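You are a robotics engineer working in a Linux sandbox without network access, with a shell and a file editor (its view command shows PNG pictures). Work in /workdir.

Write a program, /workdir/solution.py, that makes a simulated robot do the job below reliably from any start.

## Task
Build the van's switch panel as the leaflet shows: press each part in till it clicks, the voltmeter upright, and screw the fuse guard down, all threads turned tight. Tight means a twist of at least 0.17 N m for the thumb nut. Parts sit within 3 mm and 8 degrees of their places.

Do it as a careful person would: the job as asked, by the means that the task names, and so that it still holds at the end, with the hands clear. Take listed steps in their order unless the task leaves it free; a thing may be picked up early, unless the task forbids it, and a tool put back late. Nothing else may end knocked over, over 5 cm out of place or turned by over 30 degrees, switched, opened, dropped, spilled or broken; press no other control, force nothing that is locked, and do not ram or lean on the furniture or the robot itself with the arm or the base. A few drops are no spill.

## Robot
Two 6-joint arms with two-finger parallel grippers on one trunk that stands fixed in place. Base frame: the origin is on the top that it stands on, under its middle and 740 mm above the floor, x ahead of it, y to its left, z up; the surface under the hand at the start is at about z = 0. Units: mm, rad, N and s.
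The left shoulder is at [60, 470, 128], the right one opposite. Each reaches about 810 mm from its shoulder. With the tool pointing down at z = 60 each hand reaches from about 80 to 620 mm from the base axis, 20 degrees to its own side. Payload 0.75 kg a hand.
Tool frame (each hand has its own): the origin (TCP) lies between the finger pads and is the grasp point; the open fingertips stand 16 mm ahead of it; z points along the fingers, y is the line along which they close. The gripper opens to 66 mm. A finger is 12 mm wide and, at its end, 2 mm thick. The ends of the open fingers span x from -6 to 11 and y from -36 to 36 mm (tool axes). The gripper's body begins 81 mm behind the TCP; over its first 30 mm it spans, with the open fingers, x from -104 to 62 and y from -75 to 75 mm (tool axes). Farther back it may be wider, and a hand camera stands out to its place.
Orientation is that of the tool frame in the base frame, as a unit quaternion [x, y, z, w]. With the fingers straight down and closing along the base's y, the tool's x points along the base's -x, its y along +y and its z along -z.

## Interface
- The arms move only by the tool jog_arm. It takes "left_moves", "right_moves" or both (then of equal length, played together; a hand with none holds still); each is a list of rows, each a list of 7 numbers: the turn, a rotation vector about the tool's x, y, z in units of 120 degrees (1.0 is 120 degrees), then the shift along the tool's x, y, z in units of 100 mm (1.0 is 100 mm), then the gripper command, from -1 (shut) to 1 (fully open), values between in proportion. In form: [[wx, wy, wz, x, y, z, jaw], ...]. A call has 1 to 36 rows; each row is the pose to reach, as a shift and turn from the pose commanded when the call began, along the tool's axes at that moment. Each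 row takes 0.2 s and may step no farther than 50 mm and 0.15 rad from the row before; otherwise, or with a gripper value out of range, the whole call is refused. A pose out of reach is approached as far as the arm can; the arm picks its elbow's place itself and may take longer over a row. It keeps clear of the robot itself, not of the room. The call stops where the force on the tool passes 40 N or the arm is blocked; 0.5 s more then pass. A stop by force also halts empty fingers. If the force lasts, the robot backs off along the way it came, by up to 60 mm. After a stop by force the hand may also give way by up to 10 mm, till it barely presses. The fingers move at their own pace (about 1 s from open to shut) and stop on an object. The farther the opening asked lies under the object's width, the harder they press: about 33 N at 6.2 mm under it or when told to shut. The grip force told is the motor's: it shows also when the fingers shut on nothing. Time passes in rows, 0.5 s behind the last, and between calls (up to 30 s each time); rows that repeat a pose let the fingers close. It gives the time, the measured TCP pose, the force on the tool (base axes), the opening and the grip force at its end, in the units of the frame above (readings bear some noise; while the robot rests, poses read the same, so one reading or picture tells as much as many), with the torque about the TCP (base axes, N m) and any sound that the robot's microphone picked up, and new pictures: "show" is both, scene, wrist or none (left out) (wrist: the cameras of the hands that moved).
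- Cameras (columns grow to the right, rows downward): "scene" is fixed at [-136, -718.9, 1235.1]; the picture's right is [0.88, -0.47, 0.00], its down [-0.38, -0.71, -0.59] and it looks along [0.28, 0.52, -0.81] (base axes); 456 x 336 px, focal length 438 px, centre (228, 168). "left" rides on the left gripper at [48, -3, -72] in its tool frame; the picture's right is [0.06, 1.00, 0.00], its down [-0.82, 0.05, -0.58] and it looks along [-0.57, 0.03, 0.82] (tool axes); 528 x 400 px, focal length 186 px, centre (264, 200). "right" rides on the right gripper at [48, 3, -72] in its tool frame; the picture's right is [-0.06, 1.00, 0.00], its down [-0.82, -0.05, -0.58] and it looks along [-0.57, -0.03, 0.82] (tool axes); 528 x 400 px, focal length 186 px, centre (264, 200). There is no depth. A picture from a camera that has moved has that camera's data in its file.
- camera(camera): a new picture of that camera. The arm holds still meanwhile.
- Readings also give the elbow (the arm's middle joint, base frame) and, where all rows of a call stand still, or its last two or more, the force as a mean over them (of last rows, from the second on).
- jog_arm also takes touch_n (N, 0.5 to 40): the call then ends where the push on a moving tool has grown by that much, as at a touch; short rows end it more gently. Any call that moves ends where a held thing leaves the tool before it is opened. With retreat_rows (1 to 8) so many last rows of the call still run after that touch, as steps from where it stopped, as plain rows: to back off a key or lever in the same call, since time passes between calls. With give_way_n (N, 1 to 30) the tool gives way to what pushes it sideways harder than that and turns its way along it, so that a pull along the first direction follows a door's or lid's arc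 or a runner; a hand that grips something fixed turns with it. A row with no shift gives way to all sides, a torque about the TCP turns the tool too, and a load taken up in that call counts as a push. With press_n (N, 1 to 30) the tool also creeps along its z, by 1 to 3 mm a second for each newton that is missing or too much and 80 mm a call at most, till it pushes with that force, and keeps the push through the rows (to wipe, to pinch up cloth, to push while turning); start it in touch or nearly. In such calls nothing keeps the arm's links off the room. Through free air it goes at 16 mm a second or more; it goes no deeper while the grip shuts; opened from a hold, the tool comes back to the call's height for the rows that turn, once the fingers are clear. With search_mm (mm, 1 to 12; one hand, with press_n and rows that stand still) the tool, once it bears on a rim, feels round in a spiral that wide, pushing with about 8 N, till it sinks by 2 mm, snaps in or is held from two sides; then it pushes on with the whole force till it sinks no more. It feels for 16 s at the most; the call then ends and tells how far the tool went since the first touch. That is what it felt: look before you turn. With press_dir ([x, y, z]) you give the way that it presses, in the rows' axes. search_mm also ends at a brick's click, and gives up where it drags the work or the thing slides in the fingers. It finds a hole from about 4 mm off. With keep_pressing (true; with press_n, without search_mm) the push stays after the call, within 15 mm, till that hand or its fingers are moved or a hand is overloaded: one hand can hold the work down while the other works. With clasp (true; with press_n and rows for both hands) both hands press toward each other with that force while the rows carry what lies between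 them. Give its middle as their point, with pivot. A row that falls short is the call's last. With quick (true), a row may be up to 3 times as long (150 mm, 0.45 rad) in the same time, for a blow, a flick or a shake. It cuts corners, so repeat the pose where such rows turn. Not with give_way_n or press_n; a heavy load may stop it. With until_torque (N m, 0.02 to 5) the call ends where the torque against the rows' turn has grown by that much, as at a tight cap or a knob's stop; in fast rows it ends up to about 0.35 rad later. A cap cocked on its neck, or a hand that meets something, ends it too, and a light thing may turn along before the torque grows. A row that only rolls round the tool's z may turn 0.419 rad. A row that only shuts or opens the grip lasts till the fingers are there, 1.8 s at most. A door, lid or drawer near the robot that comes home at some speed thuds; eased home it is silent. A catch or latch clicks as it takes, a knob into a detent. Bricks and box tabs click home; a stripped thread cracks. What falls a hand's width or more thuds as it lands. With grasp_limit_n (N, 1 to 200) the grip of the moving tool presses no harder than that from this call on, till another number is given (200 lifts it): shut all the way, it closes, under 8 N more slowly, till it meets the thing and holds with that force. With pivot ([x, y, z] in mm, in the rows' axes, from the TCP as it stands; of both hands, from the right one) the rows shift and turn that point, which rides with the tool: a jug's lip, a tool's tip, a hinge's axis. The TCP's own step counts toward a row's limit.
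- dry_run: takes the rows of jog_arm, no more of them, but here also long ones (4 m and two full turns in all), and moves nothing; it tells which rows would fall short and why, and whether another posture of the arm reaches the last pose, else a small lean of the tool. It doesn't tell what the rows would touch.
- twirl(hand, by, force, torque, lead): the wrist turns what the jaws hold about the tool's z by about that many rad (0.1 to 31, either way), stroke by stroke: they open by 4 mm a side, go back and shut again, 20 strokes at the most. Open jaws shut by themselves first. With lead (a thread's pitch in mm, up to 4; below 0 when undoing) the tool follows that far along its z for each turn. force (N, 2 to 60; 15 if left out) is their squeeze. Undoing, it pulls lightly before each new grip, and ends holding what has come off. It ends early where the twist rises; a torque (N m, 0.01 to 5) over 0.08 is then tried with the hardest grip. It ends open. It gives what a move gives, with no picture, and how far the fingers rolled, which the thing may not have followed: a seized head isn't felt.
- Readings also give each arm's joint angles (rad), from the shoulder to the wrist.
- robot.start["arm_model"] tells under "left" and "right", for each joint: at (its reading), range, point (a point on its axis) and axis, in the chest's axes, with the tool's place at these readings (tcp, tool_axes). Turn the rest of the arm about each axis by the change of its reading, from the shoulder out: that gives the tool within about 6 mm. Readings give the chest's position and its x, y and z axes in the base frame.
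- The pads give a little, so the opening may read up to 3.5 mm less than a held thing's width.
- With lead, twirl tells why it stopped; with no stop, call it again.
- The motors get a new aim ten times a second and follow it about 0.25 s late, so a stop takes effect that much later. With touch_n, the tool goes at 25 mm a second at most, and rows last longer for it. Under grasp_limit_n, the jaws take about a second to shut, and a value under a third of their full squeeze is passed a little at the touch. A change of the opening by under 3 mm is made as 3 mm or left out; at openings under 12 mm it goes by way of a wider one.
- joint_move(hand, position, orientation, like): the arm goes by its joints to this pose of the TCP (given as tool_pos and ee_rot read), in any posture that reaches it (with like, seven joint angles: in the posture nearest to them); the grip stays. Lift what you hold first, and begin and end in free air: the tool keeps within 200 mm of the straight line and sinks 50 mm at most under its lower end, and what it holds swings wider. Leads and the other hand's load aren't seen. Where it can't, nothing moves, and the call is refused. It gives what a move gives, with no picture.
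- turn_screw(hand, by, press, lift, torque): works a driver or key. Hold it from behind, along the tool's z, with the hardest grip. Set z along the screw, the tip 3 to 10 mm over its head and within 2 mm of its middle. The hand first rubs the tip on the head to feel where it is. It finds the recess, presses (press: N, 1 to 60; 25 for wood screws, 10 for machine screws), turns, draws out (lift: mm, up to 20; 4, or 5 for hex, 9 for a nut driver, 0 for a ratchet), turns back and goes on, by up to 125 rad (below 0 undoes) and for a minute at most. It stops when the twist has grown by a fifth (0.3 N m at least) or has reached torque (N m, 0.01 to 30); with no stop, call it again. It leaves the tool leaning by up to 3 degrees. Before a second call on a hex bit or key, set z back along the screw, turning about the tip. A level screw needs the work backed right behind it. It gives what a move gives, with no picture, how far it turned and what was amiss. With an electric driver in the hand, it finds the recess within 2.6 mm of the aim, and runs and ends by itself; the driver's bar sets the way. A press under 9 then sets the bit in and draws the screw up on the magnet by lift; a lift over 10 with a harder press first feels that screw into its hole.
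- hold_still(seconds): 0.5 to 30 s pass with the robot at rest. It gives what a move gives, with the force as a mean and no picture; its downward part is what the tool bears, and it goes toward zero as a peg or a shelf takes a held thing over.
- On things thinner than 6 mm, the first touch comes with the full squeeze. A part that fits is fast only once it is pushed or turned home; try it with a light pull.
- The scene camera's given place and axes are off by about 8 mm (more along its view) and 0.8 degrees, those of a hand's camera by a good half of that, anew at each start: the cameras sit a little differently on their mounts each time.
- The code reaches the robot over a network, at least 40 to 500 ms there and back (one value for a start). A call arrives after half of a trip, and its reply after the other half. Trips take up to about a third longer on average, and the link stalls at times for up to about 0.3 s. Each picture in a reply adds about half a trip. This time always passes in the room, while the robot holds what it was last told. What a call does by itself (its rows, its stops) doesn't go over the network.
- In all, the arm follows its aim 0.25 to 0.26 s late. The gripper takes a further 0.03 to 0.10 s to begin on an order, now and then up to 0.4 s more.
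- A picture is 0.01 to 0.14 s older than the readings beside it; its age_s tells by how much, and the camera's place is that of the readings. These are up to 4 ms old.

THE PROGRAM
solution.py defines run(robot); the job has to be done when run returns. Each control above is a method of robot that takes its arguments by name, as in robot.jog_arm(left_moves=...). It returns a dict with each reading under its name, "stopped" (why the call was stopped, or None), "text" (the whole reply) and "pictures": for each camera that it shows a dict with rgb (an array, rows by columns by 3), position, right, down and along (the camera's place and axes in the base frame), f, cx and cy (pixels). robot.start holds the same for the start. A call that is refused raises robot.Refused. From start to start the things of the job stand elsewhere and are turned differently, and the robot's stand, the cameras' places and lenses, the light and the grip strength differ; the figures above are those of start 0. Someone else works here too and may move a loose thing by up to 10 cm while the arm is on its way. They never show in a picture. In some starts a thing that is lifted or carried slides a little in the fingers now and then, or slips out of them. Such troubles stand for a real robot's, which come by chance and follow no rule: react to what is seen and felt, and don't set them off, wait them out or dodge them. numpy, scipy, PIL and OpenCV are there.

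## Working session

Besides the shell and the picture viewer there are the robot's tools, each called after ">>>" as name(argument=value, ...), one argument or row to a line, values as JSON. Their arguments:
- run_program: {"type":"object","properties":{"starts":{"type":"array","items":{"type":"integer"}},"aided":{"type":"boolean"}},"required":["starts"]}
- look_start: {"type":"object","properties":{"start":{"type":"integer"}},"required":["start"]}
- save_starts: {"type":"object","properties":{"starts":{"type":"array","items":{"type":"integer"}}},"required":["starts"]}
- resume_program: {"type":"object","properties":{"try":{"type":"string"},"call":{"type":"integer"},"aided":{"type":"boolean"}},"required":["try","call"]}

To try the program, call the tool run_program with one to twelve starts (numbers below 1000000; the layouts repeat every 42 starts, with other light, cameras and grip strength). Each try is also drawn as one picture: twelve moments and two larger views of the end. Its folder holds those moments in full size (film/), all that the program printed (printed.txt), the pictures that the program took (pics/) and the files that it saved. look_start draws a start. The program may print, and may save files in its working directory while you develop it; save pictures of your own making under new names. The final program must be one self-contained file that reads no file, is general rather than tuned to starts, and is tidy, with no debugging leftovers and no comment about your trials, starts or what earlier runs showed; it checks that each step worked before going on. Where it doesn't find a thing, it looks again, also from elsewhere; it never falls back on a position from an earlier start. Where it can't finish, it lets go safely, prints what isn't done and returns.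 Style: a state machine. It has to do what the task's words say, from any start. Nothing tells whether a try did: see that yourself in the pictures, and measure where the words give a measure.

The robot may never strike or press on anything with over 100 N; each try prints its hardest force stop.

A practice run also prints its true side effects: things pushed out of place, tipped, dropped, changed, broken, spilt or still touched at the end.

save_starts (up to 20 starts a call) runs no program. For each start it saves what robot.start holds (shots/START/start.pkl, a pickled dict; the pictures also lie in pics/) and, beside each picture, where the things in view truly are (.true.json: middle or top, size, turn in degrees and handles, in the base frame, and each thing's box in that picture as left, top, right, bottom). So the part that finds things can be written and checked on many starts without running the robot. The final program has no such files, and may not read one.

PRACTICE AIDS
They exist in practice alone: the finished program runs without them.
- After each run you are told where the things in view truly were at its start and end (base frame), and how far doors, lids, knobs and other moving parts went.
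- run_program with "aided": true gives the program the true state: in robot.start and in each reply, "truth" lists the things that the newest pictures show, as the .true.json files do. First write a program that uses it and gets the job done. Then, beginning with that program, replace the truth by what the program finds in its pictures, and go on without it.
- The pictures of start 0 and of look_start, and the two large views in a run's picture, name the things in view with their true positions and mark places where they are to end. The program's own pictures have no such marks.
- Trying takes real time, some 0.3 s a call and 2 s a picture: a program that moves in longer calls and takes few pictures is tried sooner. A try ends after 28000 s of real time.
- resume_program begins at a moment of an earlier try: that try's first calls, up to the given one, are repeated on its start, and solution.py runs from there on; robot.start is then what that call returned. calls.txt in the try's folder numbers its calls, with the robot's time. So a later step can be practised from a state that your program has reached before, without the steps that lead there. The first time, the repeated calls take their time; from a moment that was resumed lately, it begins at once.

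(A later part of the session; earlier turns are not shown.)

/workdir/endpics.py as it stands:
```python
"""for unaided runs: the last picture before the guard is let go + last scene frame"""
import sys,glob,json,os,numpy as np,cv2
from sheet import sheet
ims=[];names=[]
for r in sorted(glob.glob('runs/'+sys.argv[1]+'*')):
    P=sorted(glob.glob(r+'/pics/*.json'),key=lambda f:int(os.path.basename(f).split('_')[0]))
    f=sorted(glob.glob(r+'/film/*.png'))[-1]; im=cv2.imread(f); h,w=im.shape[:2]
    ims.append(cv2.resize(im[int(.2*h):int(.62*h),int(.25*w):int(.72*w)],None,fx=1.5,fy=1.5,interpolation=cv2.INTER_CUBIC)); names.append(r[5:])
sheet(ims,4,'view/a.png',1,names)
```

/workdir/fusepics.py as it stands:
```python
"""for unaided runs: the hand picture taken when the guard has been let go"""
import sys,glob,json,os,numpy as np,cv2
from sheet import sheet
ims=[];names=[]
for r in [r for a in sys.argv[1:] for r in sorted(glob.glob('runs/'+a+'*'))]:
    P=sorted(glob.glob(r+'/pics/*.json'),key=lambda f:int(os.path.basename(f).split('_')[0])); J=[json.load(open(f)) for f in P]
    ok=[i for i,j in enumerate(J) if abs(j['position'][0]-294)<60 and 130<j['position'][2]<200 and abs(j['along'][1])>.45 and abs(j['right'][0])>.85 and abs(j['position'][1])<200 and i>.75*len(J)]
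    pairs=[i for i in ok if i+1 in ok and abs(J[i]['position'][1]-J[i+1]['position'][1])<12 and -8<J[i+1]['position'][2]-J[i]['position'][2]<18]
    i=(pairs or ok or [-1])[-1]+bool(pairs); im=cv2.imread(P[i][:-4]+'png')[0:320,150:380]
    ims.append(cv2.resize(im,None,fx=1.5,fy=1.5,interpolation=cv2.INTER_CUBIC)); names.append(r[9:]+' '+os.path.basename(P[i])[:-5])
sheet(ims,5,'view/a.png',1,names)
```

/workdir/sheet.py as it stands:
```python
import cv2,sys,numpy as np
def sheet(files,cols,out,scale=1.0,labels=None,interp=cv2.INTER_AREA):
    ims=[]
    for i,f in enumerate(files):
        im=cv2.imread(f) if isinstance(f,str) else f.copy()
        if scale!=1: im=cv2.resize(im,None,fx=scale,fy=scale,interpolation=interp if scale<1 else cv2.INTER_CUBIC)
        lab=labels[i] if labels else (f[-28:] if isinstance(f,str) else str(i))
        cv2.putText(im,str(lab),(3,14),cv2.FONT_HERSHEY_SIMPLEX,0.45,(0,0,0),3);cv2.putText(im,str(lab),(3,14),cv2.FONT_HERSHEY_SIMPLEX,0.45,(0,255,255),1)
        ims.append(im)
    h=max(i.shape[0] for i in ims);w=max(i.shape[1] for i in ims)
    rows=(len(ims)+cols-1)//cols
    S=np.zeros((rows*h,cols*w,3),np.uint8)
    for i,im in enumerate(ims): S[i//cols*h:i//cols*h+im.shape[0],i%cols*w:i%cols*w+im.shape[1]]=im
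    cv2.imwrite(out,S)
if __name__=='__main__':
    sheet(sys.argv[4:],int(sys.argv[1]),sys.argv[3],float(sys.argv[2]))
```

>>> run_program(
  starts=[1000,1001,1002,1003,1004,1005,1006,1007,1008,1009],
)

```text
start 1000: the program ran to its end; ended at 2556 s after 1094 calls; force stops 0; side effects: none; picture: runs/048_start1000/film.png
truly, at the start (base frame, mm): fuse guard middle [405.0, -330.0, 18.0], turned -88.0 degrees; rocker module middle [311.0, 421.0, 18.0], turned 78.0 degrees; rocker module middle [426.0, 395.0, 21.0], turned 165.0 degrees; rocker module middle [201.0, 101.0, 21.0], turned 148.0 degrees; rocker module middle [383.0, 311.0, 21.0], turned 119.0 degrees; blade fuse middle [236.0, 314.0, 12.0], turned 116.0 degrees; blade fuse middle [218.0, -62.0, 12.0], turned 100.0 degrees; blade fuse middle [268.0, 301.0, 12.0], turned 0.0 degrees; blade fuse middle [462.0, 207.0, 12.0], turned -33.0 degrees; voltmeter middle [191.0, -317.0, 26.0], turned -36.0 degrees; charging module middle [350.0, -478.0, 17.0], turned 16.0 degrees; outlet module middle [333.0, -252.0, 26.0], turned -125.0 degrees; dimmer knob middle [178.0, -143.0, 12.0], turned 153.0 degrees; thumb nut middle [317.0, -395.0, 16.0], turned -27.0 degrees; thumb nut middle [481.0, -343.0, 9.0], turned 45.0 degrees; orange t-shirt middle [398.0, -757.0, 32.0], its own corners (two of the hem, then the upper outer ends) [[337.0, -761.0, 2.0], [390.0, -755.0, 1.0], [431.0, -858.0, 1.0], [347.0, -682.0, 1.0]], the middle of its top edge [481.0, -766.0, 3.0], 18% lying open
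truly, at the end (base frame, mm): fuse guard middle [294.0, 29.0, 62.0], turned -90.0 degrees; rocker module middle [374.0, 88.0, 48.0], turned 91.0 degrees; rocker module middle [374.0, 49.0, 48.0], turned 91.0 degrees; rocker module middle [374.0, 10.0, 48.0], turned -91.0 degrees; rocker module middle [374.0, -29.0, 48.0], turned 89.0 degrees; blade fuse middle [294.0, 89.0, 56.0], turned 90.0 degrees; blade fuse middle [294.0, 50.0, 56.0], turned 90.0 degrees; voltmeter middle [374.0, -98.0, 46.0], turned -88.0 degrees; charging module middle [374.0, -150.0, 46.0], turned 51.0 degrees; outlet module middle [300.0, -150.0, 46.0], turned -72.0 degrees; dimmer knob middle [300.0, -105.0, 64.0], turned -110.0 degrees; thumb nut middle [294.0, 120.0, 77.0], turned -172.0 degrees; thumb nut middle [294.0, -61.0, 77.0], turned -109.0 degrees; orange t-shirt middle [398.0, -757.0, 32.0], its own corners (two of the hem, then the upper outer ends) [[337.0, -761.0, 2.0], [390.0, -755.0, 1.0], [431.0, -858.0, 1.0], [347.0, -682.0, 1.0]], the middle of its top edge [481.0, -766.0, 3.0], 18% lying open
The panel is built.

start 1001: the program ran to its end; ended at 2741 s after 1247 calls; force stops 0; side effects: none; picture: runs/048_start1001/film.png
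truly, at the start (base frame, mm): fuse guard middle [276.0, -332.0, 18.0], turned -179.0 degrees; rocker module middle [216.0, 95.0, 21.0], turned 111.0 degrees; rocker module middle [373.0, 351.0, 21.0], turned -162.0 degrees; rocker module middle [310.0, 198.0, 21.0], turned 173.0 degrees; rocker module middle [236.0, 203.0, 21.0], turned -94.0 degrees; blade fuse middle [180.0, 371.0, 3.0], turned -92.0 degrees; blade fuse middle [243.0, 161.0, 12.0], turned 149.0 degrees; blade fuse middle [379.0, 406.0, 12.0], turned 167.0 degrees; blade fuse middle [196.0, 41.0, 12.0], turned 134.0 degrees; voltmeter middle [504.0, -342.0, 16.0], turned 128.0 degrees; charging module middle [353.0, -256.0, 26.0], turned -159.0 degrees; outlet module middle [329.0, -473.0, 16.0], turned -7.0 degrees; dimmer knob middle [295.0, -241.0, 17.0], turned 86.0 degrees; thumb nut middle [231.0, -279.0, 16.0], turned -64.0 degrees; thumb nut middle [211.0, -220.0, 16.0], turned -64.0 degrees; switch console middle [340.0, -20.0, 45.0], turned -90.0 degrees
truly, at the end (base frame, mm): fuse guard middle [293.0, 28.0, 62.0], turned -90.0 degrees; rocker module middle [373.0, 87.0, 48.0], turned 90.0 degrees; rocker module middle [373.0, 48.0, 48.0], turned 89.0 degrees; rocker module middle [373.0, -30.0, 48.0], turned 91.0 degrees; blade fuse middle [293.0, 87.0, 56.0], turned 90.0 degrees; blade fuse middle [293.0, 48.0, 56.0], turned 90.0 degrees; voltmeter middle [373.0, -99.0, 46.0], turned -87.0 degrees; charging module middle [373.0, -151.0, 46.0], turned -104.0 degrees; outlet module middle [299.0, -151.0, 46.0], turned 102.0 degrees; dimmer knob middle [299.0, -106.0, 64.0], turned -166.0 degrees; thumb nut middle [293.0, 119.0, 77.0], turned 147.0 degrees; thumb nut middle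 [293.0, -62.0, 77.0], turned 126.0 degrees; orange t-shirt middle [398.0, -757.0, 32.0], its own corners (two of the hem, then the upper outer ends) [[337.0, -761.0, 2.0], [390.0, -755.0, 1.0], [431.0, -858.0, 1.0], [347.0, -682.0, 1.0]], the middle of its top edge [481.0, -766.0, 3.0], 18% lying open
truly, parts that move: label printer cover turns from 0 (shut) to 110 (open) degrees: -0 at the start, -0 to -0 on the way, -0 at the end
red rocker: it is not where it was seen
red fuse: it did not click home
right nut: the right arm was stopped: stopped in row 1 (right hand): the held thing left the tool; the commanded pose is now the measured one
The panel is built.

start 1002: the program ran to its end; ended at 2295 s after 1017 calls; force stops 0; side effects: none; picture: runs/048_start1002/film.png
truly, at the start (base frame, mm): fuse guard middle [480.0, -349.0, 17.0], turned -66.0 degrees; rocker module middle [225.0, 109.0, 21.0], turned -37.0 degrees; rocker module middle [180.0, 240.0, 18.0], turned -165.0 degrees; rocker module middle [179.0, -2.0, 17.0], turned -163.0 degrees; rocker module middle [219.0, 355.0, 21.0], turned 65.0 degrees; blade fuse middle [308.0, 336.0, 12.0], turned -173.0 degrees; blade fuse middle [285.0, 257.0, 12.0], turned 134.0 degrees; blade fuse middle [453.0, 231.0, 12.0], turned 144.0 degrees; blade fuse middle [389.0, 277.0, 12.0], turned 20.0 degrees; voltmeter middle [229.0, -195.0, 26.0], turned 180.0 degrees; charging module middle [251.0, -309.0, 26.0], turned 10.0 degrees; outlet module middle [202.0, -248.0, 26.0], turned 167.0 degrees; dimmer knob middle [181.0, -361.0, 13.0], turned -32.0 degrees; thumb nut middle [350.0, -256.0, 16.0], turned -144.0 degrees; thumb nut middle [331.0, -440.0, 16.0], turned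 65.0 degrees; switch console middle [340.0, -20.0, 45.0], turned -90.0 degrees
truly, at the end (base frame, mm): fuse guard middle [294.0, 29.0, 62.0], turned -90.0 degrees; rocker module middle [374.0, 88.0, 48.0], turned 89.0 degrees; rocker module middle [374.0, 49.0, 48.0], turned 90.0 degrees; rocker module middle [374.0, 10.0, 48.0], turned 89.0 degrees; rocker module middle [374.0, -29.0, 48.0], turned 90.0 degrees; blade fuse middle [294.0, 88.0, 56.0], turned 90.0 degrees; blade fuse middle [294.0, 49.0, 57.0], turned 90.0 degrees; voltmeter middle [374.0, -98.0, 46.0], turned -91.0 degrees; charging module middle [374.0, -150.0, 46.0], turned 65.0 degrees; outlet module middle [300.0, -150.0, 46.0], turned 130.0 degrees; dimmer knob middle [300.0, -105.0, 64.0], turned 120.0 degrees; thumb nut middle [294.0, -61.0, 78.0], turned 41.0 degrees; thumb nut middle [294.0, 120.0, 77.0], turned -32.0 degrees; orange t-shirt middle [398.0, -757.0, 32.0], its own corners (two of the hem, then the upper outer ends) [[337.0, -761.0, 2.0], [390.0, -755.0, 1.0], [431.0, -858.0, 1.0], [347.0, -682.0, 1.0]], the middle of its top edge [481.0, -766.0, 3.0], 18% lying open
The panel is built.

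start 1003: the program ran to its end; ended at 2870 s after 1307 calls; force stops 0; side effects: none; picture: runs/048_start1003/film.png
truly, at the start (base frame, mm): fuse guard middle [360.0, -345.0, 18.0], turned -96.0 degrees; rocker module middle [413.0, 314.0, 21.0], turned -61.0 degrees; rocker module middle [298.0, 349.0, 21.0], turned 48.0 degrees; rocker module middle [277.0, 244.0, 21.0], turned 89.0 degrees; rocker module middle [234.0, 199.0, 21.0], turned 83.0 degrees; blade fuse middle [239.0, 74.0, 12.0], turned 17.0 degrees; blade fuse middle [453.0, 259.0, 12.0], turned 35.0 degrees; blade fuse middle [243.0, 160.0, 12.0], turned 45.0 degrees; blade fuse middle [291.0, 194.0, 12.0], turned 44.0 degrees; voltmeter middle [212.0, 2.0, 26.0], turned -138.0 degrees; charging module middle [279.0, -381.0, 26.0], turned 155.0 degrees; outlet module middle [461.0, -318.0, 26.0], turned 62.0 degrees; dimmer knob middle [191.0, -135.0, 17.0], turned -117.0 degrees; thumb nut middle [262.0, -258.0, 16.0], turned -161.0 degrees; thumb nut middle [202.0, -219.0, 16.0], turned 150.0 degrees; switch console middle [340.0, -20.0, 45.0], turned -90.0 degrees
truly, at the end (base frame, mm): fuse guard middle [293.0, 28.0, 62.0], turned 90.0 degrees; rocker module middle [373.0, 87.0, 48.0], turned 89.0 degrees; rocker module middle [373.0, 48.0, 48.0], turned 90.0 degrees; rocker module middle [373.0, 9.0, 48.0], turned 91.0 degrees; rocker module middle [373.0, -30.0, 48.0], turned 90.0 degrees; blade fuse middle [293.0, 87.0, 56.0], turned 90.0 degrees; blade fuse middle [293.0, 48.0, 56.0], turned 90.0 degrees; voltmeter middle [373.0, -99.0, 46.0], turned -88.0 degrees; charging module middle [373.0, -151.0, 46.0], turned -167.0 degrees; outlet module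 middle [299.0, -151.0, 46.0], turned 146.0 degrees; dimmer knob middle [299.0, -106.0, 64.0], turned 137.0 degrees; thumb nut middle [293.0, 119.0, 78.0], turned 85.0 degrees; thumb nut middle [293.0, -62.0, 77.0], turned 73.0 degrees; orange t-shirt middle [398.0, -757.0, 32.0], its own corners (two of the hem, then the upper outer ends) [[337.0, -761.0, 2.0], [390.0, -755.0, 1.0], [431.0, -858.0, 1.0], [347.0, -682.0, 1.0]], the middle of its top edge [481.0, -766.0, 3.0], 18% lying open
orange fuse: it did not click home
red fuse: it did not click home
blue fuse: the fingers met something on their way
The panel is built.

start 1004: the program ran to its end; ended at 2623 s after 1136 calls; force stops 0; side effects: none; picture: runs/048_start1004/film.png
truly, at the start (base frame, mm): fuse guard middle [405.0, -330.0, 18.0], turned -88.0 degrees; rocker module middle [444.0, 262.0, 21.0], turned -44.0 degrees; rocker module middle [414.0, 329.0, 21.0], turned -160.0 degrees; rocker module middle [181.0, 264.0, 18.0], turned 171.0 degrees; rocker module middle [248.0, 391.0, 21.0], turned -39.0 degrees; blade fuse middle [183.0, 76.0, 7.0], turned 116.0 degrees; blade fuse middle [408.0, 203.0, 12.0], turned -109.0 degrees; blade fuse middle [200.0, 211.0, 12.0], turned 138.0 degrees; voltmeter middle [312.0, -480.0, 16.0], turned 7.0 degrees; charging module middle [213.0, -438.0, 26.0], turned 75.0 degrees; outlet module middle [320.0, -338.0, 26.0], turned 97.0 degrees; dimmer knob middle [181.0, -211.0, 13.0], turned -118.0 degrees; thumb nut middle [457.0, -282.0, 16.0], turned 161.0 degrees; thumb nut middle [463.0, -334.0, 16.0], turned -156.0 degrees; switch console middle [340.0, -20.0, 45.0], turned -90.0 degrees; switch kit board middle [330.0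, -20.0, 11.0], turned -90.0 degrees
truly, at the end (base frame, mm): fuse guard middle [293.0, 29.0, 62.0], turned -90.0 degrees; rocker module middle [373.0, 87.0, 48.0], turned 90.0 degrees; rocker module middle [373.0, 48.0, 48.0], turned 90.0 degrees; rocker module middle [373.0, 9.0, 48.0], turned 91.0 degrees; rocker module middle [373.0, -30.0, 48.0], turned 90.0 degrees; blade fuse middle [293.0, 87.0, 57.0], turned 90.0 degrees; blade fuse middle [293.0, 48.0, 56.0], turned 91.0 degrees; voltmeter middle [373.0, -99.0, 46.0], turned -90.0 degrees; charging module middle [373.0, -151.0, 46.0], turned -175.0 degrees; outlet module middle [299.0, -151.0, 46.0], turned 78.0 degrees; dimmer knob middle [299.0, -106.0, 64.0], turned 150.0 degrees; thumb nut middle [293.0, 119.0, 77.0], turned 18.0 degrees; thumb nut middle [293.0, -62.0, 77.0], turned -21.0 degrees; orange t-shirt middle [398.0, -757.0, 32.0], its own corners (two of the hem, then the upper outer ends) [[337.0, -761.0, 2.0], [390.0, -755.0, 1.0], [431.0, -858.0, 1.0], [347.0, -682.0, 1.0]], the middle of its top edge [481.0, -766.0, 3.0], 18% lying open
truly, parts that move: label printer cover turns from 0 (shut) to 110 (open) degrees: -0 at the start, -0 to -0 on the way, -0 at the end
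The panel is built.

start 1005: the program ran to its end; ended at 2477 s after 1157 calls; force stops 0; side effects: none; picture: runs/048_start1005/film.png
truly, at the start (base frame, mm): fuse guard middle [461.0, -403.0, 18.0], turned 176.0 degrees; rocker module middle [220.0, 76.0, 21.0], turned 73.0 degrees; rocker module middle [294.0, 185.0, 21.0], turned -132.0 degrees; rocker module middle [410.0, 233.0, 21.0], turned -163.0 degrees; blade fuse middle [373.0, 167.0, 12.0], turned -165.0 degrees; blade fuse middle [215.0, 259.0, 12.0], turned -99.0 degrees; blade fuse middle [368.0, 242.0, 12.0], turned 28.0 degrees; blade fuse middle [241.0, -3.0, 12.0], turned -172.0 degrees; voltmeter middle [192.0, -372.0, 26.0], turned -144.0 degrees; charging module middle [209.0, -442.0, 26.0], turned 46.0 degrees; outlet module middle [269.0, -430.0, 26.0], turned 82.0 degrees; dimmer knob middle [236.0, -128.0, 17.0], turned 158.0 degrees; thumb nut middle [338.0, -489.0, 16.0], turned 157.0 degrees; thumb nut middle [196.0, -260.0, 16.0], turned -56.0 degrees; switch console middle [340.0, -70.0, 45.0], turned -90.0 degrees; switch kit board middle [330.0, -70.0, 11.0], turned -90.0 degrees
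truly, at the end (base frame, mm): fuse guard middle [293.0, -21.0, 62.0], turned -90.0 degrees; rocker module middle [373.0, 37.0, 48.0], turned 90.0 degrees; rocker module middle [374.0, -2.0, 48.0], turned 90.0 degrees; rocker module middle [374.0, -41.0, 48.0], turned 90.0 degrees; rocker module middle [373.0, -80.0, 48.0], turned 90.0 degrees; blade fuse middle [293.0, 37.0, 56.0], turned 90.0 degrees; blade fuse middle [293.0, -1.0, 56.0], turned 90.0 degrees; blade fuse middle [293.0, -41.0, 56.0], turned 90.0 degrees; blade fuse middle [293.0, -79.0, 56.0], turned 90.0 degrees; voltmeter middle [373.0, -149.0, 46.0], turned -88.0 degrees; charging module middle [373.0, -201.0, 46.0], turned 124.0 degrees; outlet module middle [299.0, -201.0, 46.0], turned -64.0 degrees; dimmer knob middle [299.0, -156.0, 64.0], turned 74.0 degrees; thumb nut middle [293.0, 69.0, 77.0], turned -142.0 degrees; thumb nut middle [293.0, -112.0, 78.0], turned -171.0 degrees; orange t-shirt middle [398.0, -807.0, 32.0], its own corners (two of the hem, then the upper outer ends) [[337.0, -811.0, 2.0], [390.0, -805.0, 1.0], [431.0, -908.0, 1.0], [347.0, -732.0, 1.0]], the middle of its top edge [481.0, -816.0, 3.0], 18% lying open
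red rocker: it has shifted in the fingers
brown fuse: it did not click home
blue fuse: it did not click home
left nut: the thread has not taken it
The panel is built.

start 1006: the program ran to its end; ended at 2543 s after 1152 calls; force stops 0; side effects: none; picture: runs/048_start1006/film.png
truly, at the start (base frame, mm): fuse guard middle [474.0, -369.0, 18.0], turned -35.0 degrees; rocker module middle [255.0, 253.0, 26.0], turned -86.0 degrees; rocker module middle [383.0, 280.0, 21.0], turned 48.0 degrees; rocker module middle [179.0, -15.0, 18.0], turned -164.0 degrees; rocker module middle [393.0, 347.0, 21.0], turned -65.0 degrees; charging module middle [203.0, -165.0, 26.0], turned -107.0 degrees; outlet module middle [212.0, -253.0, 26.0], turned -144.0 degrees; dimmer knob middle [261.0, -329.0, 17.0], turned -61.0 degrees; thumb nut middle [273.0, -389.0, 16.0], turned -86.0 degrees; thumb nut middle [333.0, -415.0, 16.0], turned -156.0 degrees; orange t-shirt middle [399.0, -757.0, 32.0], its own corners (two of the hem, then the upper outer ends) [[337.0, -761.0, 2.0], [390.0, -755.0, 1.0], [432.0, -858.0, 1.0], [348.0, -682.0, 1.0]], the middle of its top edge [481.0, -766.0, 3.0], 18% lying open; switch panel leaflet middle [604.0, 101.0, 133.0], turned -88.0 degrees
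truly, at the end (base frame, mm): fuse guard middle [293.0, 30.0, 62.0], turned -90.0 degrees; rocker module middle [373.0, 88.0, 48.0], turned 90.0 degrees; rocker module middle [373.0, 49.0, 48.0], turned 90.0 degrees; rocker module middle [373.0, 10.0, 48.0], turned 90.0 degrees; rocker module middle [373.0, -29.0, 48.0], turned 90.0 degrees; blade fuse middle [293.0, 88.0, 56.0], turned 90.0 degrees; blade fuse middle [293.0, 49.0, 56.0], turned 90.0 degrees; charging module middle [373.0, -150.0, 46.0], turned 124.0 degrees; outlet module middle [299.0, -150.0, 46.0], turned -92.0 degrees; dimmer knob middle [299.0, -105.0, 64.0], turned 136.0 degrees; thumb nut middle [293.0, 120.0, 77.0], turned -2.0 degrees; orange t-shirt middle [399.0, -757.0, 32.0], its own corners (two of the hem, then the upper outer ends) [[337.0, -761.0, 2.0], [390.0, -755.0, 1.0], [432.0, -858.0, 1.0], [348.0, -682.0, 1.0]], the middle of its top edge [481.0, -766.0, 3.0], 18% lying open
voltmeter: it does not lie as it did
The panel is built.

start 1007: the program ran to its end; ended at 2507 s after 1172 calls; force stops 0; side effects: none; picture: runs/048_start1007/film.png
truly, at the start (base frame, mm): fuse guard middle [466.0, -319.0, 18.0], turned -159.0 degrees; rocker module middle [200.0, -2.0, 21.0], turned -140.0 degrees; rocker module middle [206.0, 363.0, 21.0], turned 70.0 degrees; rocker module middle [408.0, 314.0, 21.0], turned -96.0 degrees; rocker module middle [306.0, 382.0, 21.0], turned -57.0 degrees; blade fuse middle [182.0, 226.0, 7.0], turned -2.0 degrees; blade fuse middle [457.0, 211.0, 12.0], turned 85.0 degrees; blade fuse middle [311.0, 284.0, 12.0], turned 41.0 degrees; blade fuse middle [401.0, 380.0, 12.0], turned -172.0 degrees; voltmeter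 middle [225.0, -201.0, 26.0], turned -74.0 degrees; charging module middle [312.0, -307.0, 26.0], turned 158.0 degrees; outlet module middle [151.0, -308.0, 16.0], turned -79.0 degrees; dimmer knob middle [441.0, -400.0, 17.0], turned 120.0 degrees; thumb nut middle [204.0, -112.0, 16.0], turned -97.0 degrees; thumb nut middle [249.0, -255.0, 16.0], turned -121.0 degrees; switch console middle [340.0, -20.0, 45.0], turned -90.0 degrees
truly, at the end (base frame, mm): fuse guard middle [293.0, 28.0, 62.0], turned -90.0 degrees; rocker module middle [373.0, 87.0, 48.0], turned 90.0 degrees; rocker module middle [373.0, 48.0, 48.0], turned 91.0 degrees; rocker module middle [373.0, 9.0, 49.0], turned 90.0 degrees; rocker module middle [373.0, -30.0, 48.0], turned 90.0 degrees; blade fuse middle [293.0, 87.0, 56.0], turned 90.0 degrees; blade fuse middle [293.0, 48.0, 56.0], turned 90.0 degrees; voltmeter middle [373.0, -99.0, 46.0], turned -88.0 degrees; charging module middle [373.0, -151.0, 46.0], turned -159.0 degrees; outlet module middle [299.0, -151.0, 46.0], turned 43.0 degrees; dimmer knob middle [299.0, -106.0, 64.0], turned 165.0 degrees; thumb nut middle [293.0, 119.0, 77.0], turned -125.0 degrees; thumb nut middle [293.0, -62.0, 77.0], turned -110.0 degrees; orange t-shirt middle [398.0, -757.0, 32.0], its own corners (two of the hem, then the upper outer ends) [[337.0, -761.0, 2.0], [390.0, -755.0, 1.0], [431.0, -858.0, 1.0], [347.0, -682.0, 1.0]], the middle of its top edge [481.0, -766.0, 3.0], 18% lying open
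orange fuse: it did not click home
right nut: the right arm was stopped: stopped in row 1 (right hand): the held thing left the tool; the commanded pose is now the measured one
The panel is built.

start 1008: the program ran to its end; ended at 2758 s after 1164 calls; force stops 0; side effects: none; picture: runs/048_start1008/film.png
truly, at the start (base frame, mm): fuse guard middle [406.0, -302.0, 18.0], turned 93.0 degrees; rocker module middle [180.0, 392.0, 17.0], turned 173.0 degrees; rocker module middle [196.0, 271.0, 21.0], turned -17.0 degrees; rocker module middle [175.0, 180.0, 16.0], turned -172.0 degrees; rocker module middle [374.0, 304.0, 21.0], turned 13.0 degrees; blade fuse middle [411.0, 255.0, 12.0], turned 69.0 degrees; blade fuse middle [434.0, 398.0, 12.0], turned 173.0 degrees; blade fuse middle [237.0, 407.0, 12.0], turned 142.0 degrees; blade fuse middle [320.0, 323.0, 12.0], turned 8.0 degrees; voltmeter middle [216.0, -268.0, 26.0], turned -161.0 degrees; charging module middle [503.0, -289.0, 17.0], turned -89.0 degrees; outlet module middle [199.0, -198.0, 26.0], turned 79.0 degrees; dimmer knob middle [326.0, -374.0, 17.0], turned -8.0 degrees; thumb nut middle [345.0, -316.0, 16.0], turned 87.0 degrees; thumb nut middle [286.0, -456.0, 12.0], turned -33.0 degrees; switch console middle [340.0, -20.0, 45.0], turned -90.0 degrees
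truly, at the end (base frame, mm): fuse guard middle [293.0, 28.0, 62.0], turned 90.0 degrees; rocker module middle [373.0, 88.0, 48.0], turned 90.0 degrees; rocker module middle [373.0, 49.0, 48.0], turned 89.0 degrees; rocker module middle [373.0, 10.0, 48.0], turned 90.0 degrees; rocker module middle [373.0, -29.0, 48.0], turned 91.0 degrees; blade fuse middle [293.0, 88.0, 56.0], turned 90.0 degrees; blade fuse middle [293.0, 48.0, 56.0], turned 90.0 degrees; voltmeter middle [373.0, -98.0, 46.0], turned -90.0 degrees; charging module middle [373.0, -150.0, 46.0], turned 138.0 degrees; outlet module middle [299.0, -150.0, 46.0], turned -1.0 degrees; dimmer knob middle [299.0, -105.0, 64.0], turned -60.0 degrees; thumb nut middle [293.0, 120.0, 77.0], turned 135.0 degrees; thumb nut middle [293.0, -61.0, 77.0], turned 70.0 degrees; orange t-shirt middle [398.0, -757.0, 32.0], its own corners (two of the hem, then the upper outer ends) [[337.0, -761.0, 2.0], [390.0, -755.0, 1.0], [431.0, -858.0, 1.0], [347.0, -682.0, 1.0]], the middle of its top edge [481.0, -766.0, 3.0], 18% lying open
green rocker: it is not where it was seen
orange fuse: it did not click home
red fuse: it did not click home
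blue fuse: the left arm was stopped: stopped in row 20 (left hand): the held thing left the tool; the commanded pose is now the measured one
blue fuse: it did not click home
The panel is built.

start 1009: the program ran to its end; ended at 2865 s after 1177 calls; force stops 0; side effects: none; picture: runs/048_start1009/film.png
truly, at the start (base frame, mm): fuse guard middle [442.0, -312.0, 18.0], turned -86.0 degrees; rocker module middle [410.0, 210.0, 21.0], turned -28.0 degrees; rocker module middle [259.0, 283.0, 21.0], turned -152.0 degrees; rocker module middle [434.0, 378.0, 21.0], turned -58.0 degrees; blade fuse middle [306.0, 172.0, 12.0], turned 28.0 degrees; blade fuse middle [442.0, 280.0, 12.0], turned -68.0 degrees; blade fuse middle [384.0, 315.0, 12.0], turned 68.0 degrees; blade fuse middle [223.0, 102.0, 12.0], turned 82.0 degrees; voltmeter middle [346.0, -271.0, 26.0], turned -28.0 degrees; charging module middle [231.0, -81.0, 26.0], turned -173.0 degrees; outlet module middle [287.0, -392.0, 26.0], turned -21.0 degrees; dimmer knob middle [168.0, -293.0, 12.0], turned -88.0 degrees; thumb nut middle [244.0, -235.0, 16.0], turned 23.0 degrees; thumb nut middle [376.0, -456.0, 12.0], turned -7.0 degrees; switch console middle [340.0, -20.0, 45.0], turned -90.0 degrees; switch kit board middle [330.0, -20.0, 11.0], turned -90.0 degrees
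truly, at the end (base frame, mm): fuse guard middle [294.0, 29.0, 62.0], turned 90.0 degrees; rocker module middle [373.0, 87.0, 48.0], turned 90.0 degrees; rocker module middle [373.0, 48.0, 48.0], turned 89.0 degrees; rocker module middle [373.0, 9.0, 48.0], turned 90.0 degrees; rocker module middle [373.0, -30.0, 48.0], turned 90.0 degrees; blade fuse middle [293.0, 88.0, 56.0], turned 90.0 degrees; blade fuse middle [293.0, 49.0, 56.0], turned 90.0 degrees; voltmeter middle [373.0, -99.0, 46.0], turned -90.0 degrees; charging module middle [373.0, -151.0, 46.0], turned 82.0 degrees; outlet module middle [299.0, -151.0, 46.0], turned -65.0 degrees; dimmer knob middle [299.0, -106.0, 64.0], turned 17.0 degrees; thumb nut middle [293.0, -62.0, 77.0], turned -50.0 degrees; thumb nut middle [293.0, 119.0, 77.0], turned -57.0 degrees; orange t-shirt middle [398.0, -757.0, 32.0], its own corners (two of the hem, then the upper outer ends) [[337.0, -761.0, 2.0], [390.0, -755.0, 1.0], [431.0, -858.0, 1.0], [347.0, -682.0, 1.0]], the middle of its top edge [481.0, -766.0, 3.0], 18% lying open
red rocker: it does not lie as it did
red rocker: it is not where it was seen
left nut: the fingers met something on their way
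The panel is built.
```

```bash
cd /workdir; md5sum solution.py final_v11.py; python3 endpics.py 048; cp view/a.png view/end048.png; python3 fusepics.py 048; cp view/a.png view/fuse048.png; tail -3 runs/048_start1006/calls.txt | cut -c1-200; ls runs/048_start1006/film
```

```text
26a72fc85930633571c479de80d02145  solution.py
26a72fc85930633571c479de80d02145  final_v11.py
1150 2532.3 s joint_move
1151 2540.1 s jog_arm
1152 2543.1 s jog_arm
00_0s.png
01_60s.png
02_126s.png
03_212s.png
04_359s.png
05_551s.png
06_911s.png
07_1129s.png
08_1388s.png
09_1711s.png
10_2111s.png
11_2543s.png
```

View /workdir/view/end048.png

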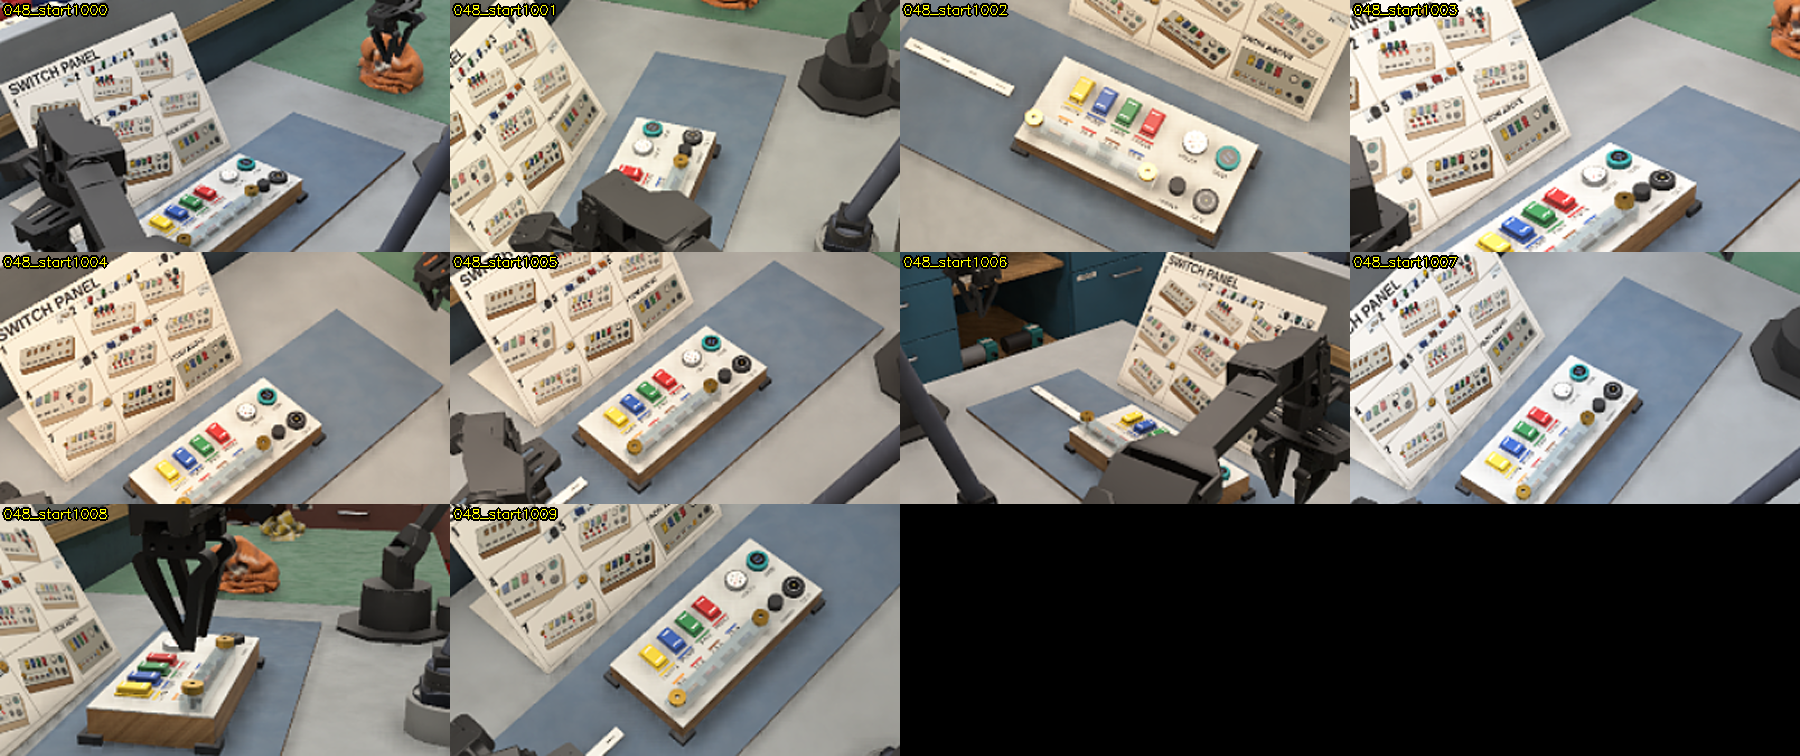

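View /workdir/runs/048_start1006/film.png

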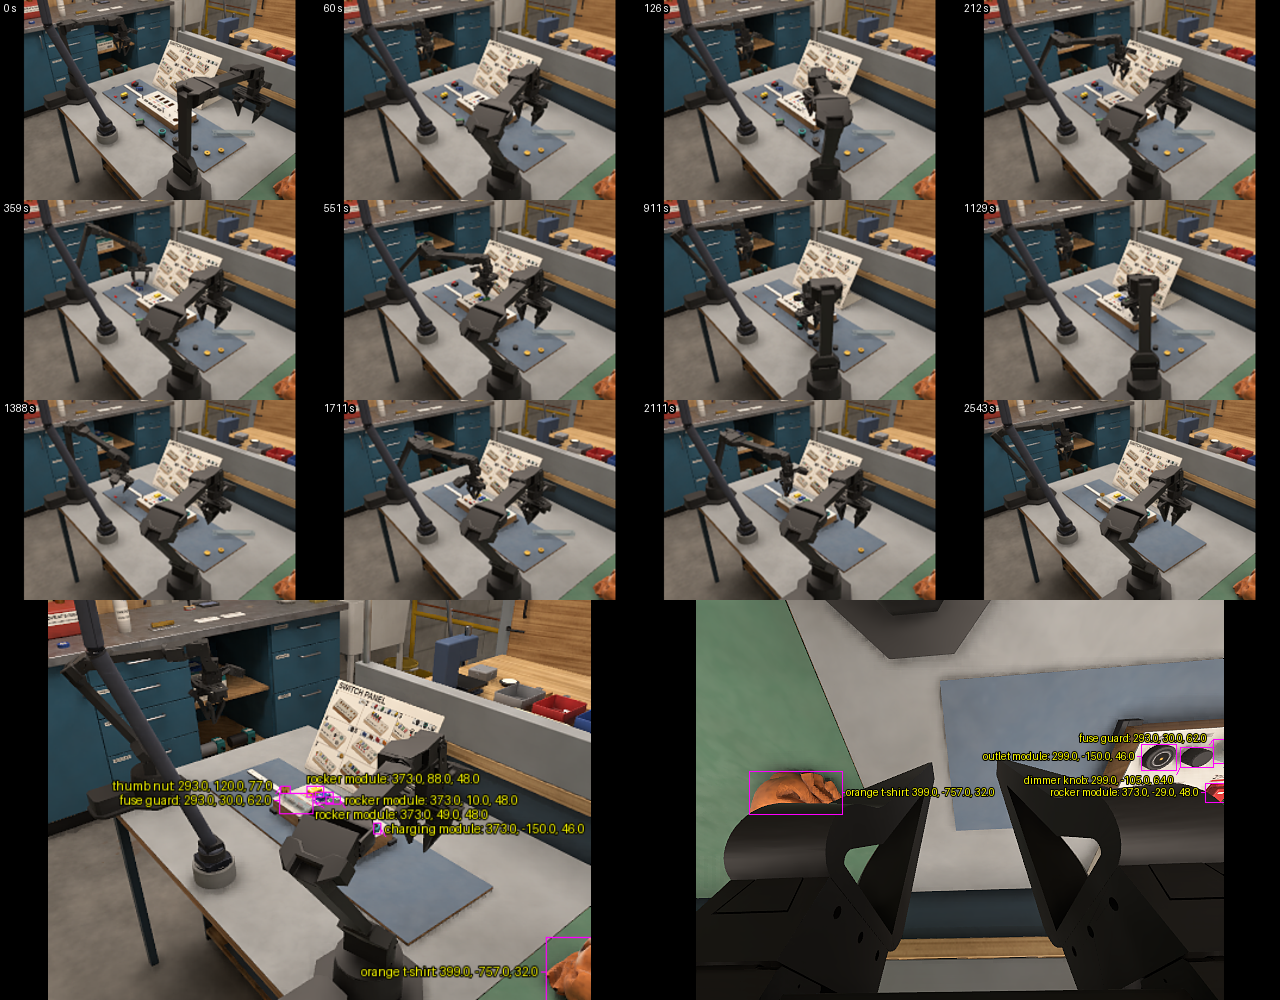

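```bash
cd /workdir && md5sum solution.py final_v11.py && wc -l solution.py && ls view | head -50
```

```text
26a72fc85930633571c479de80d02145  solution.py
26a72fc85930633571c479de80d02145  final_v11.py
2554 solution.py
a.png
b.png
end048.png
fuse048.png
left.png
right.png
scene.png
```

View /workdir/view/fuse048.png

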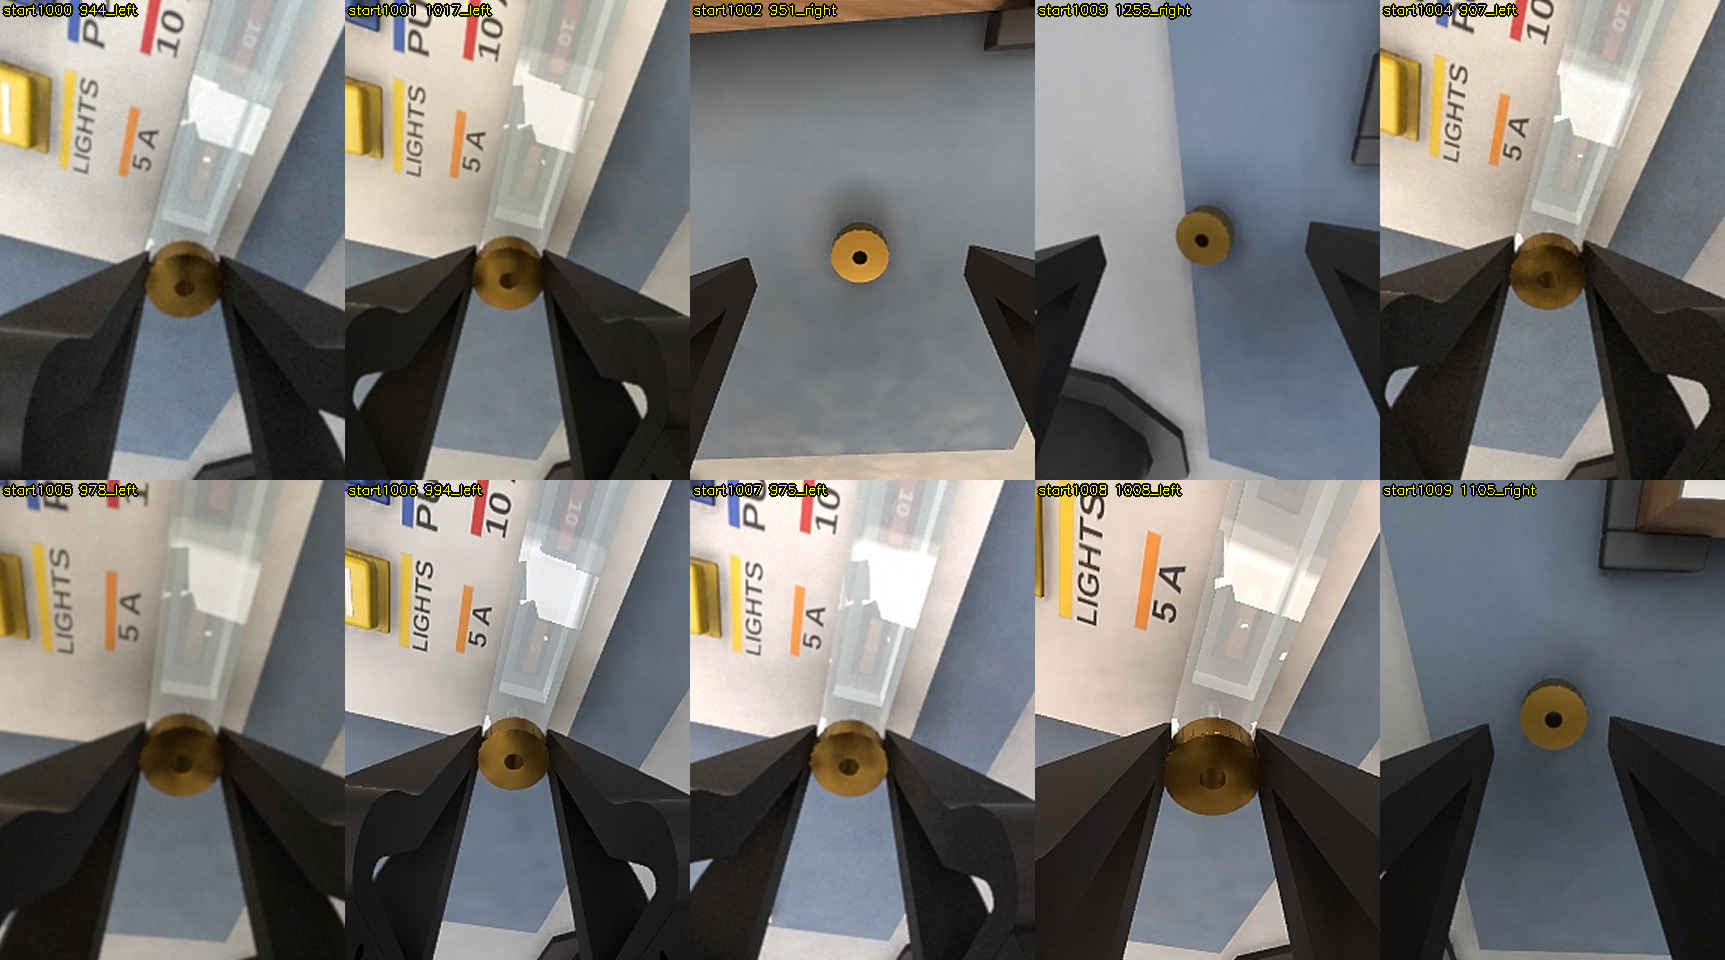

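```bash
cd /workdir && cat fusepics.py; ls runs | grep 048; echo; grep -n -i -E "fuse|guard|nut" runs/048_start1000/printed.txt | head -60; echo; tail -5 runs/048_start1000/calls.txt; ls runs/048_start1000/pics | wc -l
```

```text
"""for unaided runs: the hand picture taken when the guard has been let go"""
import sys,glob,json,os,numpy as np,cv2
from sheet import sheet
ims=[];names=[]
for r in [r for a in sys.argv[1:] for r in sorted(glob.glob('runs/'+a+'*'))]:
    P=sorted(glob.glob(r+'/pics/*.json'),key=lambda f:int(os.path.basename(f).split('_')[0])); J=[json.load(open(f)) for f in P]
    ok=[i for i,j in enumerate(J) if abs(j['position'][0]-294)<60 and 130<j['position'][2]<200 and abs(j['along'][1])>.45 and abs(j['right'][0])>.85 and abs(j['position'][1])<200 and i>.75*len(J)]
    pairs=[i for i in ok if i+1 in ok and abs(J[i]['position'][1]-J[i+1]['position'][1])<12 and -8<J[i+1]['position'][2]-J[i]['position'][2]<18]
    i=(pairs or ok or [-1])[-1]+bool(pairs); im=cv2.imread(P[i][:-4]+'png')[0:320,150:380]
    ims.append(cv2.resize(im,None,fx=1.5,fy=1.5,interpolation=cv2.INTER_CUBIC)); names.append(r[9:]+' '+os.path.basename(P[i])[:-5])
sheet(ims,5,'view/a.png',1,names)
048_start1000
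048_start1001
048_start1002
048_start1003
048_start1004
048_start1005
048_start1006
048_start1007
048_start1008
048_start1009


1090 2541.4 s jog_arm
1091 2543.6 s jog_arm
1092 2544.6 s joint_move
1093 2552.7 s jog_arm
1094 2555.4 s jog_arm
368
```

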